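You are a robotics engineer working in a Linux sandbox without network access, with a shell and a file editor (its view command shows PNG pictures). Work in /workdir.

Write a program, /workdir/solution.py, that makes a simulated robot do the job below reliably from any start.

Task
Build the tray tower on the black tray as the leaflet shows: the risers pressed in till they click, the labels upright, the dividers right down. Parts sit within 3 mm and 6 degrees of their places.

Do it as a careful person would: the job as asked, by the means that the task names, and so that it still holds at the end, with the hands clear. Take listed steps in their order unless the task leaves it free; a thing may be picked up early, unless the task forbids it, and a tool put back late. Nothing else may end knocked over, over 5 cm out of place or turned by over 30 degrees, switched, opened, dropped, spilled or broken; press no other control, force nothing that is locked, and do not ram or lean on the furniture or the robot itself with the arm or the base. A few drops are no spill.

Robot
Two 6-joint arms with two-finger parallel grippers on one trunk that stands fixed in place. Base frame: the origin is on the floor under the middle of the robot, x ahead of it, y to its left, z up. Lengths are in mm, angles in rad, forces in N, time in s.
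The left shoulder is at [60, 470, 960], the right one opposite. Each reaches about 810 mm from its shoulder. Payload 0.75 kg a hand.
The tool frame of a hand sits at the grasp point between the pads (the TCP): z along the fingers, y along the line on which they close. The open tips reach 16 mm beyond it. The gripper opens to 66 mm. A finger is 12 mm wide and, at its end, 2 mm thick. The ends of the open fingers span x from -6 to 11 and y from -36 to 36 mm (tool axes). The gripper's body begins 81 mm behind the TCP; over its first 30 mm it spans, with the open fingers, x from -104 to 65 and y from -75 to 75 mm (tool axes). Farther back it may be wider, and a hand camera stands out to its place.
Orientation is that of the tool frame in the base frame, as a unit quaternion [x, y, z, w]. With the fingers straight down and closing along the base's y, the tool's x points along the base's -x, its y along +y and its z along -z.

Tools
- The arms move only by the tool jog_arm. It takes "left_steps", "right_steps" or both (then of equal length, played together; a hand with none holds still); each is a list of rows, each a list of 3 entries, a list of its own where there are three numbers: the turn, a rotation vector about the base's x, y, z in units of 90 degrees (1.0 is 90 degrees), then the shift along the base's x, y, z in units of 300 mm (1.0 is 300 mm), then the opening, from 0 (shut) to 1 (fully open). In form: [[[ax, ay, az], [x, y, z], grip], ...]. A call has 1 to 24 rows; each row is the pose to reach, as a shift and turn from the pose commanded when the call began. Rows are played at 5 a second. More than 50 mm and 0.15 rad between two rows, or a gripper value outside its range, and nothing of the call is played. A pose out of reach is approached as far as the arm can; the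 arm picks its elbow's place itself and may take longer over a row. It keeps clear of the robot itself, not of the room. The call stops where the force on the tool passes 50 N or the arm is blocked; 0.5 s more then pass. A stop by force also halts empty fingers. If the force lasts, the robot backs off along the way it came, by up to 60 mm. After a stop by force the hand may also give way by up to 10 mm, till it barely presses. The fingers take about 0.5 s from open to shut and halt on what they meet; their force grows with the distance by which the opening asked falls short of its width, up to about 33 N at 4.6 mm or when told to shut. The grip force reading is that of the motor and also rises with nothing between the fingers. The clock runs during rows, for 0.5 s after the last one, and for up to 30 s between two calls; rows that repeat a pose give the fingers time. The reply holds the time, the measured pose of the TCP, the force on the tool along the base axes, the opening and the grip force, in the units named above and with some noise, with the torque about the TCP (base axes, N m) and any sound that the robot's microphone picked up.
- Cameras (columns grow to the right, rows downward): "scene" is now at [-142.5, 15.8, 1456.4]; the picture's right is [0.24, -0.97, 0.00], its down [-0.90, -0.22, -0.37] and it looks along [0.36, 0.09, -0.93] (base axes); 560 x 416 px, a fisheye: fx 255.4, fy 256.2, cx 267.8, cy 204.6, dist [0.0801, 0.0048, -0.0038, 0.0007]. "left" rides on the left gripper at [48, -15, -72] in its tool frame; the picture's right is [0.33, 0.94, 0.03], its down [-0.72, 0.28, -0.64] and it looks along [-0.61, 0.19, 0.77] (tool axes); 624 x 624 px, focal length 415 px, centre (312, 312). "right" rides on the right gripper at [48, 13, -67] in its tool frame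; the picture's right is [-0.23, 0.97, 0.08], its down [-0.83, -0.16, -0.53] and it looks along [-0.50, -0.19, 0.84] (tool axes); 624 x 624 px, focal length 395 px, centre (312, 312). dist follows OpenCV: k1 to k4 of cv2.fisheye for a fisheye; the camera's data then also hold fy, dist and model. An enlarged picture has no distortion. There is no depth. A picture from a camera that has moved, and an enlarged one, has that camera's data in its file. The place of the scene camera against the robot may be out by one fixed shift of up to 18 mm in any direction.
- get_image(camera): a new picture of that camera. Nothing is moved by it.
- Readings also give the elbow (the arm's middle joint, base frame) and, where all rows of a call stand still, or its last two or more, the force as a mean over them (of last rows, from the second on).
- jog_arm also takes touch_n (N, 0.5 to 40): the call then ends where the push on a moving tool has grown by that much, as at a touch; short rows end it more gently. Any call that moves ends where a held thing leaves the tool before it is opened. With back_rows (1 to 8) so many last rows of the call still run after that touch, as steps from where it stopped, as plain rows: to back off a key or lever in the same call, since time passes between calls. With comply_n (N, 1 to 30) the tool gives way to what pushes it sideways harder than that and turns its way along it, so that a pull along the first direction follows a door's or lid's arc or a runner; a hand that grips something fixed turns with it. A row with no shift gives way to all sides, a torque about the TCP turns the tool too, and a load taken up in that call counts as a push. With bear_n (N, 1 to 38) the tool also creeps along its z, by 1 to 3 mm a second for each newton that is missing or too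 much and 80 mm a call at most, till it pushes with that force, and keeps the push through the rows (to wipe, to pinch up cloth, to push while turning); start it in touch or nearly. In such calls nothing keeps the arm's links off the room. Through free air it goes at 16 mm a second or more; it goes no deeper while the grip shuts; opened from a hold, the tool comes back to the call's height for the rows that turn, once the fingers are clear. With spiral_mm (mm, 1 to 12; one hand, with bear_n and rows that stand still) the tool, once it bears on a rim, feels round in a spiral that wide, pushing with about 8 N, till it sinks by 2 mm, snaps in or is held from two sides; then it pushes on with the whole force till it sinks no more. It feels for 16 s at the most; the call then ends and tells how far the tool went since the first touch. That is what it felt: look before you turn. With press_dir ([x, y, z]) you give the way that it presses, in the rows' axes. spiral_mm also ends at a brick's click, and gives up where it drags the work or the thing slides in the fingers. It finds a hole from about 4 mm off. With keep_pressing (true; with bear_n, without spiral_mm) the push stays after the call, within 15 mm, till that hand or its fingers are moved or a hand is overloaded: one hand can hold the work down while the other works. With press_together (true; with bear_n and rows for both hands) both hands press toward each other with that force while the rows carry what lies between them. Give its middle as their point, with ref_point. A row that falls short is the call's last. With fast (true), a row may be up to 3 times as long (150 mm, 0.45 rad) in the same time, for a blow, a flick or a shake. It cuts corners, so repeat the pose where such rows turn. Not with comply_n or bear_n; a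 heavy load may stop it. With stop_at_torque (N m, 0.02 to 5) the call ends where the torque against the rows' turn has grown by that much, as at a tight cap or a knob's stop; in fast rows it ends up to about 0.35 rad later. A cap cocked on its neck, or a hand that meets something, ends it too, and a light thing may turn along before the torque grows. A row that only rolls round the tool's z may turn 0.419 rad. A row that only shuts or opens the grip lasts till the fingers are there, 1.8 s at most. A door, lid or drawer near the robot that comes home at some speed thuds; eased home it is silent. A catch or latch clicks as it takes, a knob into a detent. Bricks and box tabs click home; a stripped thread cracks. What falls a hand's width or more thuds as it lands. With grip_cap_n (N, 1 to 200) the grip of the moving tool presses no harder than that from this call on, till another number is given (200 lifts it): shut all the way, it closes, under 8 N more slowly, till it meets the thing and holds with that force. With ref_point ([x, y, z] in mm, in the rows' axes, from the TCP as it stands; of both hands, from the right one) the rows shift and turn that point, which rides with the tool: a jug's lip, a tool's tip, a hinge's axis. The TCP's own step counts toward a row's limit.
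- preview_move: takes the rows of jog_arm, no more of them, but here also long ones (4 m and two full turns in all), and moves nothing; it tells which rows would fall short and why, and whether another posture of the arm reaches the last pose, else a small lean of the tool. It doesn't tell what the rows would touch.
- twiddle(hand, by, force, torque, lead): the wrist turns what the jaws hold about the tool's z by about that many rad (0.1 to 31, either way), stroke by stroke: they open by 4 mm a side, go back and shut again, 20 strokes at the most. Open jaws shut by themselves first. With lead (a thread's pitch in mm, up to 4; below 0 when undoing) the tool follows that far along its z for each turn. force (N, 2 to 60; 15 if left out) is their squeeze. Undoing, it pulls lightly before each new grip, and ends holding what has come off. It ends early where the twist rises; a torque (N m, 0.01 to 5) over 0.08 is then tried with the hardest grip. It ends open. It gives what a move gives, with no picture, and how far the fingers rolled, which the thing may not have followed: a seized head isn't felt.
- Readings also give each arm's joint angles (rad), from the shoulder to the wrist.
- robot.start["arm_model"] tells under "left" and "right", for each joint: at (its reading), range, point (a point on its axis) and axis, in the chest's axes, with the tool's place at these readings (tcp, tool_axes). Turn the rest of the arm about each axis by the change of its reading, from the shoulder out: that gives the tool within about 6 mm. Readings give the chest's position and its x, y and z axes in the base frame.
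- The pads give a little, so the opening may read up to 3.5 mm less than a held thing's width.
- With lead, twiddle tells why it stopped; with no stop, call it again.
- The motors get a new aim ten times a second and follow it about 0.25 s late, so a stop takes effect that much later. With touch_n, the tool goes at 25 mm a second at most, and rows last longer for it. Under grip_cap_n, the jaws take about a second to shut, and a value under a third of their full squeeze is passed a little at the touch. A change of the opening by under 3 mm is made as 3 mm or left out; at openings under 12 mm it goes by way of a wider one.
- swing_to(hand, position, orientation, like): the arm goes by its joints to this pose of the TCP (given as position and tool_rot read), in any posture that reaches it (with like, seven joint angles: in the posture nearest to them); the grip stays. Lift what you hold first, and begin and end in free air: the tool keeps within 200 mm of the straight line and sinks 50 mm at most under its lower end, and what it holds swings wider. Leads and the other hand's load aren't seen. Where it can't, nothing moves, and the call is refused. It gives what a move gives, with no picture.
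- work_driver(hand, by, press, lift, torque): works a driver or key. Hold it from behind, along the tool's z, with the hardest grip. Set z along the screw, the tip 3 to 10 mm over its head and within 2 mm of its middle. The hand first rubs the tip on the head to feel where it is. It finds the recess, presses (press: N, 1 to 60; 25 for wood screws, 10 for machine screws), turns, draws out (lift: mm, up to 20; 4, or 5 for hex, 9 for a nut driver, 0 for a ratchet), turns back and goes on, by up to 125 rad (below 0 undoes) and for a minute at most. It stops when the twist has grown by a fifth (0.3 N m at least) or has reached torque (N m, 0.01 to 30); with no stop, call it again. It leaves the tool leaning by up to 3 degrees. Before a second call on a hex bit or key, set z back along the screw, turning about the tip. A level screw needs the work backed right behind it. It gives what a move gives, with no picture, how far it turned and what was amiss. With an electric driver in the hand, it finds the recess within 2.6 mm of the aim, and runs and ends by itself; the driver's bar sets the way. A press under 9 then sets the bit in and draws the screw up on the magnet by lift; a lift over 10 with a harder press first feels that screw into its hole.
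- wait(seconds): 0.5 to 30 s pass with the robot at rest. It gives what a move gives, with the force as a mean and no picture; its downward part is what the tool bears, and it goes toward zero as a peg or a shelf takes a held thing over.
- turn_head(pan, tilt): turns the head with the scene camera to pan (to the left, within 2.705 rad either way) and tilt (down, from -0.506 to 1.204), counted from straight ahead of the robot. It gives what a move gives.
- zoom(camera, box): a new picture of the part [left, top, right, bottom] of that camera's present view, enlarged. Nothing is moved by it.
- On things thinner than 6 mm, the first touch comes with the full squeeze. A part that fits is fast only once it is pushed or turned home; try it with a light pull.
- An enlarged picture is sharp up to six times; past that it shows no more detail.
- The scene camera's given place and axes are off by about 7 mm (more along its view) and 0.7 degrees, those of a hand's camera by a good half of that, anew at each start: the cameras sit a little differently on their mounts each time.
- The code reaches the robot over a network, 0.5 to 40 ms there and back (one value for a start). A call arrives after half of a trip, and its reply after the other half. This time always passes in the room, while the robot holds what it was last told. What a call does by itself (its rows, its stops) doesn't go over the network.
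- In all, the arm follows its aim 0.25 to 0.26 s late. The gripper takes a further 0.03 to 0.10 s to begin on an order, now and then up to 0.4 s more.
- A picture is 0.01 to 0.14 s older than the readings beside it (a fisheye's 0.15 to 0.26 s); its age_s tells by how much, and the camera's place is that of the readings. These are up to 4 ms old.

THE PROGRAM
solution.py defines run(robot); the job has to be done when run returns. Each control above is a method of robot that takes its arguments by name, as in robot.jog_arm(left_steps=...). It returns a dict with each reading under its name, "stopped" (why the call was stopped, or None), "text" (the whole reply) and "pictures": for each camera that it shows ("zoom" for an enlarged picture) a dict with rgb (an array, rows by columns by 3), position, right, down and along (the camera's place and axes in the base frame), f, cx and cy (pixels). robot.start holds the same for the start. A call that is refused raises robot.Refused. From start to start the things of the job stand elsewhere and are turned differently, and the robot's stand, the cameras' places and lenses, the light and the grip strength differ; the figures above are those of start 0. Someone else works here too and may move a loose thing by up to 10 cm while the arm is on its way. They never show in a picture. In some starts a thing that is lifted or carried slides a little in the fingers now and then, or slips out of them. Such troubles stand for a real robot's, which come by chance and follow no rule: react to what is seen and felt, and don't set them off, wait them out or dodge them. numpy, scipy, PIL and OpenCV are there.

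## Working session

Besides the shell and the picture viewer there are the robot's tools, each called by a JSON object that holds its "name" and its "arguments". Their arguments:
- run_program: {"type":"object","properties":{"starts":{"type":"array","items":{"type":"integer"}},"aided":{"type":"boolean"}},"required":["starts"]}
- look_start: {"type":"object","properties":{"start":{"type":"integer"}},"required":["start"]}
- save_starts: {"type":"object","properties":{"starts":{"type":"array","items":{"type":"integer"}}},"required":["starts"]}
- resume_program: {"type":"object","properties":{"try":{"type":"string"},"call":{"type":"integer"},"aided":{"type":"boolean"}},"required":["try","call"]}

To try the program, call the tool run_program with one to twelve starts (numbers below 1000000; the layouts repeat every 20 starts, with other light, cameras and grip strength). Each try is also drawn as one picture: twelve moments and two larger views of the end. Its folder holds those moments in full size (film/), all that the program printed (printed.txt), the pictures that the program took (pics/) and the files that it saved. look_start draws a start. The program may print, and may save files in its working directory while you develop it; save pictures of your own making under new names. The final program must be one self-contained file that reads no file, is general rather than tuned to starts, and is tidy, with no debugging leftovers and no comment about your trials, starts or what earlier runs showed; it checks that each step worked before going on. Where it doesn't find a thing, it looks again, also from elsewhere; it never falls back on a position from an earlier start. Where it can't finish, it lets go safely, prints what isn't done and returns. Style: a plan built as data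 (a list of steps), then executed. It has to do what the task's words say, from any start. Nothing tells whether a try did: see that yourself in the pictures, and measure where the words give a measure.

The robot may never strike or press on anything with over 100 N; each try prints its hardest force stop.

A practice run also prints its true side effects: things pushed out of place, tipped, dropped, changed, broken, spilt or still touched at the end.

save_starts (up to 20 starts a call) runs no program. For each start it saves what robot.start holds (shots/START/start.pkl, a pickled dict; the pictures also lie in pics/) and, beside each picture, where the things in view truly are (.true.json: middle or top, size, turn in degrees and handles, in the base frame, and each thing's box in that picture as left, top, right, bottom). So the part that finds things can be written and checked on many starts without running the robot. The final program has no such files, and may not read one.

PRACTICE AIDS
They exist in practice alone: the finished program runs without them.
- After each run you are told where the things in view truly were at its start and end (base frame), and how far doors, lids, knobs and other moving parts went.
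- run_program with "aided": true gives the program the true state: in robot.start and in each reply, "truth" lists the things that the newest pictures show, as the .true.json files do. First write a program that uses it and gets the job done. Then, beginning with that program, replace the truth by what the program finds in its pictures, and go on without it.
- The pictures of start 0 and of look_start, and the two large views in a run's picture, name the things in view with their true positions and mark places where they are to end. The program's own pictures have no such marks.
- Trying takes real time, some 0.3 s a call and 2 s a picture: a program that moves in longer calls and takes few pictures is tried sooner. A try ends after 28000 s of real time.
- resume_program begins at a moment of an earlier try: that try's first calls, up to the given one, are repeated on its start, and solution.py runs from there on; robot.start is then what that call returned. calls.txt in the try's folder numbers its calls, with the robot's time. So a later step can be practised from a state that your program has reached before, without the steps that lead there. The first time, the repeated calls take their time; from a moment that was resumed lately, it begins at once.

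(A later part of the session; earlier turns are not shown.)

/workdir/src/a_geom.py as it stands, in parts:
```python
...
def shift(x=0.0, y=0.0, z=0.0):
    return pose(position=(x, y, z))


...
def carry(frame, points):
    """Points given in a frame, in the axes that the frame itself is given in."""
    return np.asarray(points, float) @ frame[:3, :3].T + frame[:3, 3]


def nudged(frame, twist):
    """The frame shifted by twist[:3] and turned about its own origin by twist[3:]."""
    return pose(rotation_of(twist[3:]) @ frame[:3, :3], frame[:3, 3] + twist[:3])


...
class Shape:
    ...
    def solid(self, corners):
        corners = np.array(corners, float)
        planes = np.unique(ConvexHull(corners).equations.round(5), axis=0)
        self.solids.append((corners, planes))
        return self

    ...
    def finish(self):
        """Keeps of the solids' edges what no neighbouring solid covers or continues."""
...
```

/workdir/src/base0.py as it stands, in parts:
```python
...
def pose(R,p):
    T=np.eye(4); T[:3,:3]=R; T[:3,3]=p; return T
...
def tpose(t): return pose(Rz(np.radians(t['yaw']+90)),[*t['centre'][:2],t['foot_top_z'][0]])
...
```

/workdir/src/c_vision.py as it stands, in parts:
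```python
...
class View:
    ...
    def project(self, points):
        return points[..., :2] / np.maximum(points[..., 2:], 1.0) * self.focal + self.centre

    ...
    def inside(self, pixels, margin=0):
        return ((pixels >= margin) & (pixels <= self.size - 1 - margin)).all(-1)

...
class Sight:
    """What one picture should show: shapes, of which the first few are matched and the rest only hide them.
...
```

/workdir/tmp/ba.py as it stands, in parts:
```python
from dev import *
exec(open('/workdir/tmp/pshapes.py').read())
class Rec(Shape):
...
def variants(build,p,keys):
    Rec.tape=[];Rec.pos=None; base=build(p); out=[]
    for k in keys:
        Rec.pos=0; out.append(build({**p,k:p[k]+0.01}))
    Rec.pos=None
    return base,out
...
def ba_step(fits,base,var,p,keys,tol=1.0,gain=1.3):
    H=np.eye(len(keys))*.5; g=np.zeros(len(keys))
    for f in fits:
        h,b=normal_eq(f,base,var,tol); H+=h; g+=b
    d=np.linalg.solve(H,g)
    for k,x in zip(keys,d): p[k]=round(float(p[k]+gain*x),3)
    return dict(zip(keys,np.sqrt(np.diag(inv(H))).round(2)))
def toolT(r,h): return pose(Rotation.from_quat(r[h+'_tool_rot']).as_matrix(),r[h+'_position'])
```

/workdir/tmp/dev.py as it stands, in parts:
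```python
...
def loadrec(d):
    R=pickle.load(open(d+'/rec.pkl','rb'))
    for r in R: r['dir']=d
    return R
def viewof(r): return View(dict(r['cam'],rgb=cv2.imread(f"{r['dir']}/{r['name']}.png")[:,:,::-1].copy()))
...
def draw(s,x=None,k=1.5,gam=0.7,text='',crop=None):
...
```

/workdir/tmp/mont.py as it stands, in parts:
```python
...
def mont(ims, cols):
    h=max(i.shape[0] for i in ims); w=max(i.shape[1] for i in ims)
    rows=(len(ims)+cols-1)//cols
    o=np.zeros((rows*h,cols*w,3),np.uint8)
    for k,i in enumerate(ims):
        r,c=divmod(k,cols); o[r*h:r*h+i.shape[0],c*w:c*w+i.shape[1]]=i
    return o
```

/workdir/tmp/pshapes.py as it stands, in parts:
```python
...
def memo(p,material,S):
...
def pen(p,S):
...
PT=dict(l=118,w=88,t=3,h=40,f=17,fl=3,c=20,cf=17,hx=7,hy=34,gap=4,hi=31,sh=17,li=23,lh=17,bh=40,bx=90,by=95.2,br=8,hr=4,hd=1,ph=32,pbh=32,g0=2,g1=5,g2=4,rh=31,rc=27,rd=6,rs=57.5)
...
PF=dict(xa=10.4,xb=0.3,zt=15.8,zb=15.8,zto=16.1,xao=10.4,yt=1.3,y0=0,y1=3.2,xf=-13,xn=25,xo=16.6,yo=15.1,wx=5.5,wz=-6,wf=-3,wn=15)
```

View /workdir/tmp/a.png

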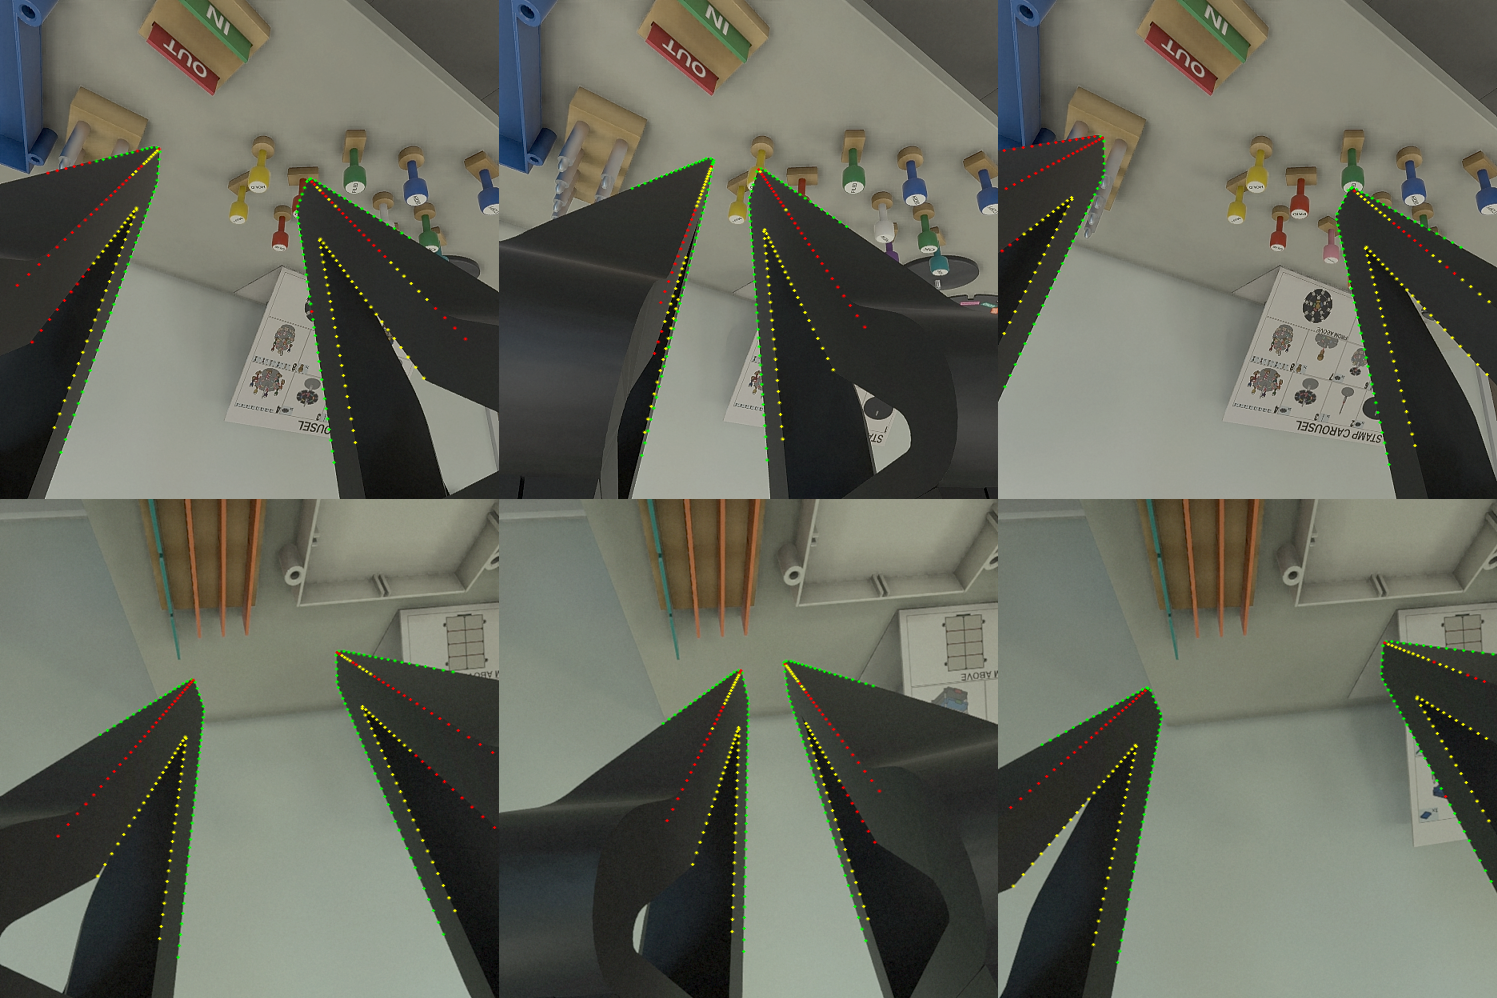

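```bash
cd /workdir/tmp
python3 - <<'E'
s=open('pshapes.py').read()
s=s[:s.index('PF=dict')]+"""PF={'xa': 10.65, 'xb': 0.614, 'zt': 15.195, 'zb': 14.787, 'zto': 15.724, 'xao': 10.356, 'yt': 1.609, 'y0': -0.056, 'y1': 6.109, 'xf': -21.419, 'xn': 22.045, 'xo': 16.394, 'yo': 15.196, 'wx': 4.203, 'wz': -2.354, 'wf': -11.272, 'wn': 12.406}
def fmask(side):
    s=Shape('robot')
    s.solid([(x,side*y,16.6) for x in (0,11.3) for y in (-.8,2)]+[(x,side*y,-60) for x in (-28,26) for y in (7,37)])
    s.solid([(x,side*y,z) for x,z in ((18,-20),(30,-36),(30,-65),(-20,-65)) for y in (6,34)])
    return s.finish()
"""
open('pshapes.py','w').write(s)
E
cat > ba_t.py <<'E'
from ba import *
FM=[fmask(1),fmask(-1)]
obs=[]
for d,sc in (('e2_1',1.07),('e2_23',.927),('e1',1.07)):
    R=loadrec(f'/workdir/data/{d}')
    for r in R:
        n=r['name']; h='left' if 'left' in n else 'right' if 'right' in n else None
        if n[-1] in 'FS' or (d=='e1' and int(n[1:4])>39) or (n[-1]=='P' and int(n[1:4])%3): continue
        v=viewof(r); TT=[tpose(t)@np.diag([sc,sc,sc,1]) for t in r['truth'][:3]]
        F=[inv(v.stated)@toolT(r['read'],h)@shift(y=k*r['read'][h+'_grip_width']/2) for k in (1,-1)] if h else []
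        for i in range(3):
            pts=carry(inv(v.stated)@TT[i],[(x,y,20) for x in np.linspace(-120,120,5) for y in np.linspace(-90,90,5)])
            if (v.inside(v.project(pts))&(pts[:,2]>20)).mean()>(.3 if d=='e1' and h else .6) and (not h or pts[12,2]<380): obs.append((d+n,v,TT,F,i))
print(len(obs))
p=dict(PT); keys=[k for k in p if k not in ('l',)]
def mk(base,n,v,TT,F,i):
    order=[i]+[j for j in range(3) if j!=i]; SG=np.array([7,7,7,2.5*DEG,2.5*DEG,3*DEG]) if F else np.array([10,10,10,1*DEG,1*DEG,1*DEG])
    piv=v.stated@shift(z=90) if F else pose(position=TT[i][:3,3])
    def arr(x):
        B=inv(nudged(piv,x*SG)@inv(piv)@v.stated); return [B@TT[j] for j in order]+F
    return Sight(v,[base[j] for j in order]+(FM if F else []),arr,1)
xs=[None]*len(obs); N=14
for it in range(N):
    base,var=variants(lambda p:{0:memo(p,'black',Rec),1:memo(p,'blue',Rec),2:pen(p,Rec)},p,keys)
    t=time.time(); fits=[]
    for o,x in zip(obs,xs):
        fits.append(Fit([mk(base,*o)],6,start=x if it%3 else None,tries=0 if it%3 else 1500)); o[1].maps={}
    xs=[f.x for f in fits]; sup=np.array([f.support for f in fits])
    print(np.percentile(sup,[5,25,50,75,95]),round(time.time()-t,1),flush=True)
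    if it==N-1: break
    sd=ba_step([f for f in fits if f.support>.6*np.median(sup)],base,var,p,keys,tol=2.5 if it<6 else 1.0,gain=1.6)
print(p)
o=np.argsort(sup); k=[i for i in range(len(obs)) if obs[i][0] in('e1p013_right','e1p036_left','e1p038_left','e1p001_scene')]
cv2.imwrite('/workdir/tmp/a.png',mont([draw(fits[i].sights[0],k=.9,text=obs[i][0]+' %.2f'%sup[i]) for i in (k+list(o))[:6] if fits[i].sights],3))
E
python3 ba_t.py
```

```text
77
[0.54 0.68 0.77 0.8  0.85] 9.6
[0.56 0.72 0.79 0.83 0.86] 1.6
[0.58 0.72 0.8  0.85 0.89] 1.7
[0.6  0.69 0.76 0.8  0.84] 10.7
[0.59 0.69 0.76 0.8  0.84] 1.9
[0.58 0.72 0.81 0.85 0.88] 1.7
[0.53 0.59 0.65 0.73 0.82] 11.0
[0.53 0.6  0.66 0.75 0.83] 1.9
[0.53 0.6  0.65 0.77 0.84] 1.9
[0.52 0.58 0.66 0.74 0.84] 11.0Traceback (most recent call last):
  File "/workdir/tmp/ba_t.py", line 31, in <module>
    sd=ba_step([f for f in fits if f.support>.6*np.median(sup)],base,var,p,keys,tol=2.5 if it<6 else 1.0,gain=1.6)
  File "/workdir/tmp/ba.py", line 43, in ba_step
    h,b=normal_eq(f,base,var,tol); H+=h; g+=b
        ~~~~~~~~~^^^^^^^^^^^^^^^^
  File "/workdir/tmp/ba.py", line 33, in normal_eq
    if m.any() and name: s.rows[m,:6]=v[name[0]].full(inv(fr[i])[:3,3])[0][rows[m,6].astype(int)]
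                                      ~~~~~~~~~~~~~~~~~~~~~~~~~~~~~~~~~~~~^^^^^^^^^^^^^^^^^^^^^^^
IndexError: index 4544 is out of bounds for axis 0 with size 4532
```

View /workdir/tmp/a.png

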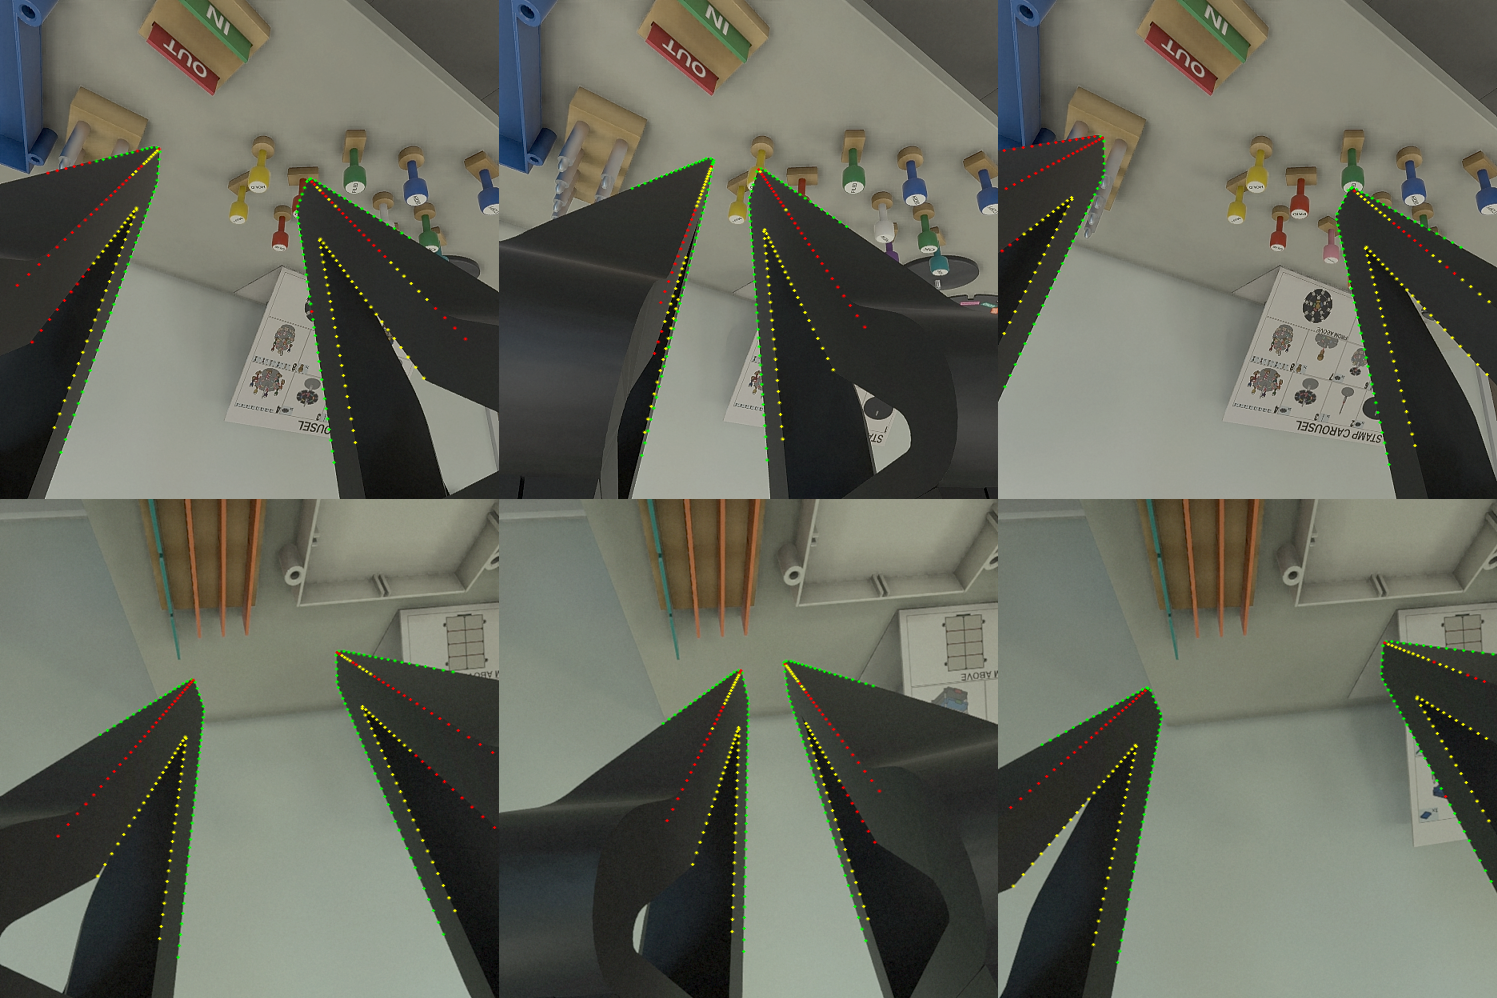

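```bash
cd /workdir; ls -la . src tmp exp data runs | head -150
```

```text
.:
total 52
drwxr-xr-x 10 agent agent 4096 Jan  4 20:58 .
drwxr-xr-x 22 root  root  4096 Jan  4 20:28 ..
drwxr-xr-x 26 agent agent 4096 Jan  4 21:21 data
drwxr-xr-x  2 agent agent 4096 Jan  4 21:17 exp
drwxr-xr-x  2 agent agent 4096 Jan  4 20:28 pics
drwxr-xr-x 27 agent agent 4096 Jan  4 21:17 runs
drwxr-xr-x 22 agent agent 4096 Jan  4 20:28 shots
-rw-r--r--  1 agent agent 6047 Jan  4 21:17 solution.py
drwxr-xr-x  2 agent agent 4096 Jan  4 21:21 src
drwxr-xr-x  3 agent agent 4096 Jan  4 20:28 start0
drwxr-xr-x  2 agent agent 4096 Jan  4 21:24 tmp

data:
total 104
drwxr-xr-x 26 agent agent 4096 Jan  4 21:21 .
drwxr-xr-x 10 agent agent 4096 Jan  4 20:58 ..
drwxr-xr-x  2 agent agent 4096 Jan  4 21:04 e1
drwxr-xr-x  2 agent agent 4096 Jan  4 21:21 e2_1
drwxr-xr-x  2 agent agent 4096 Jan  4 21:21 e2_23
drwxr-xr-x  2 agent agent 4096 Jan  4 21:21 e2_32
drwxr-xr-x  3 agent agent 4096 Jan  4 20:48 ov0
drwxr-xr-x  3 agent agent 4096 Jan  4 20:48 ov1
drwxr-xr-x  3 agent agent 4096 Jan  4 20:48 ov10
drwxr-xr-x  3 agent agent 4096 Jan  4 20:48 ov11
drwxr-xr-x  3 agent agent 4096 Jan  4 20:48 ov12
drwxr-xr-x  3 agent agent 4096 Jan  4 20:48 ov13
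drwxr-xr-x  3 agent agent 4096 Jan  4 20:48 ov14
drwxr-xr-x  3 agent agent 4096 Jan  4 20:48 ov15
drwxr-xr-x  3 agent agent 4096 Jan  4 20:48 ov16
drwxr-xr-x  3 agent agent 4096 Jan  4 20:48 ov17
drwxr-xr-x  3 agent agent 4096 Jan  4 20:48 ov18
drwxr-xr-x  3 agent agent 4096 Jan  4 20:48 ov19
drwxr-xr-x  3 agent agent 4096 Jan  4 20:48 ov2
drwxr-xr-x  3 agent agent 4096 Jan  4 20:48 ov3
drwxr-xr-x  3 agent agent 4096 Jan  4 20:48 ov4
drwxr-xr-x  3 agent agent 4096 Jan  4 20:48 ov5
drwxr-xr-x  3 agent agent 4096 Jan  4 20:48 ov6
drwxr-xr-x  3 agent agent 4096 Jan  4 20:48 ov7
drwxr-xr-x  3 agent agent 4096 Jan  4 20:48 ov8
drwxr-xr-x  3 agent agent 4096 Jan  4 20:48 ov9

exp:
total 16
drwxr-xr-x  2 agent agent 4096 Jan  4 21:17 .
drwxr-xr-x 10 agent agent 4096 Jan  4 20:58 ..
-rw-r--r--  1 agent agent 1817 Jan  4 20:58 e1.py
-rw-r--r--  1 agent agent 1593 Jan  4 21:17 e2.py

runs:
total 108
drwxr-xr-x 27 agent agent 4096 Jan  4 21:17 .
drwxr-xr-x 10 agent agent 4096 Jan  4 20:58 ..
drwxr-xr-x  4 agent agent 4096 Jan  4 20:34 003_start0
drwxr-xr-x  4 agent agent 4096 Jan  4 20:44 004_start0
drwxr-xr-x  4 agent agent 4096 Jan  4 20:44 004_start1
drwxr-xr-x  4 agent agent 4096 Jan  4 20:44 004_start2
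drwxr-xr-x  4 agent agent 4096 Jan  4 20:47 005_start10
drwxr-xr-x  4 agent agent 4096 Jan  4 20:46 005_start11
drwxr-xr-x  4 agent agent 4096 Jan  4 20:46 005_start3
drwxr-xr-x  4 agent agent 4096 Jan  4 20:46 005_start4
drwxr-xr-x  4 agent agent 4096 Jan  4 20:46 005_start5
drwxr-xr-x  4 agent agent 4096 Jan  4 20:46 005_start6
drwxr-xr-x  4 agent agent 4096 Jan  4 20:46 005_start7
drwxr-xr-x  4 agent agent 4096 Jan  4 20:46 005_start8
drwxr-xr-x  4 agent agent 4096 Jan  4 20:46 005_start9
drwxr-xr-x  4 agent agent 4096 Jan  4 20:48 006_start12
drwxr-xr-x  4 agent agent 4096 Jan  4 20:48 006_start13
drwxr-xr-x  4 agent agent 4096 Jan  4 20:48 006_start14
drwxr-xr-x  4 agent agent 4096 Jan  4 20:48 006_start15
drwxr-xr-x  4 agent agent 4096 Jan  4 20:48 006_start16
drwxr-xr-x  4 agent agent 4096 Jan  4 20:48 006_start17
drwxr-xr-x  4 agent agent 4096 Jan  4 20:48 006_start18
drwxr-xr-x  4 agent agent 4096 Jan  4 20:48 006_start19
drwxr-xr-x  4 agent agent 4096 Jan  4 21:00 007_start21
drwxr-xr-x  4 agent agent 4096 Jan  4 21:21 008_start1
drwxr-xr-x  4 agent agent 4096 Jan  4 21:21 008_start23
drwxr-xr-x  4 agent agent 4096 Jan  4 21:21 008_start32

src:
total 44
drwxr-xr-x  2 agent agent  4096 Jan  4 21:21 .
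drwxr-xr-x 10 agent agent  4096 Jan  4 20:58 ..
-rw-r--r--  1 agent agent  6638 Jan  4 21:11 a_geom.py
-rw-r--r--  1 agent agent  4454 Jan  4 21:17 base0.py
-rw-r--r--  1 agent agent 13393 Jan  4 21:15 c_vision.py
-rw-r--r--  1 agent agent  3010 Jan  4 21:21 d_kin.py

tmp:
total 11376
drwxr-xr-x  2 agent agent    4096 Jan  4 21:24 .
drwxr-xr-x 10 agent agent    4096 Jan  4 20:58 ..
-rw-r--r--  1 agent agent 2087966 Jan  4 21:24 a.png
-rw-r--r--  1 agent agent 2853399 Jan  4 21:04 b.png
-rw-r--r--  1 agent agent    2452 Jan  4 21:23 ba.py
-rw-r--r--  1 agent agent    1347 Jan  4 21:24 ba_f.py
-rw-r--r--  1 agent agent    2166 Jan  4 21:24 ba_t.py
-rw-r--r--  1 agent agent    1346 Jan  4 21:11 dev.py
-rwxr-xr-x  1 agent agent     546 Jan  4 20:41 m.py
-rw-r--r--  1 agent agent 3315008 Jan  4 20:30 m0.png
-rw-r--r--  1 agent agent 3339096 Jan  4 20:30 m1.png
-rw-r--r--  1 agent agent     308 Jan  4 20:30 mont.py
-rw-r--r--  1 agent agent    2734 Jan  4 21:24 pshapes.py
-rw-r--r--  1 agent agent    1537 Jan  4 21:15 t1.py
-rw-r--r--  1 agent agent    1304 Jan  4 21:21 t2.py
```

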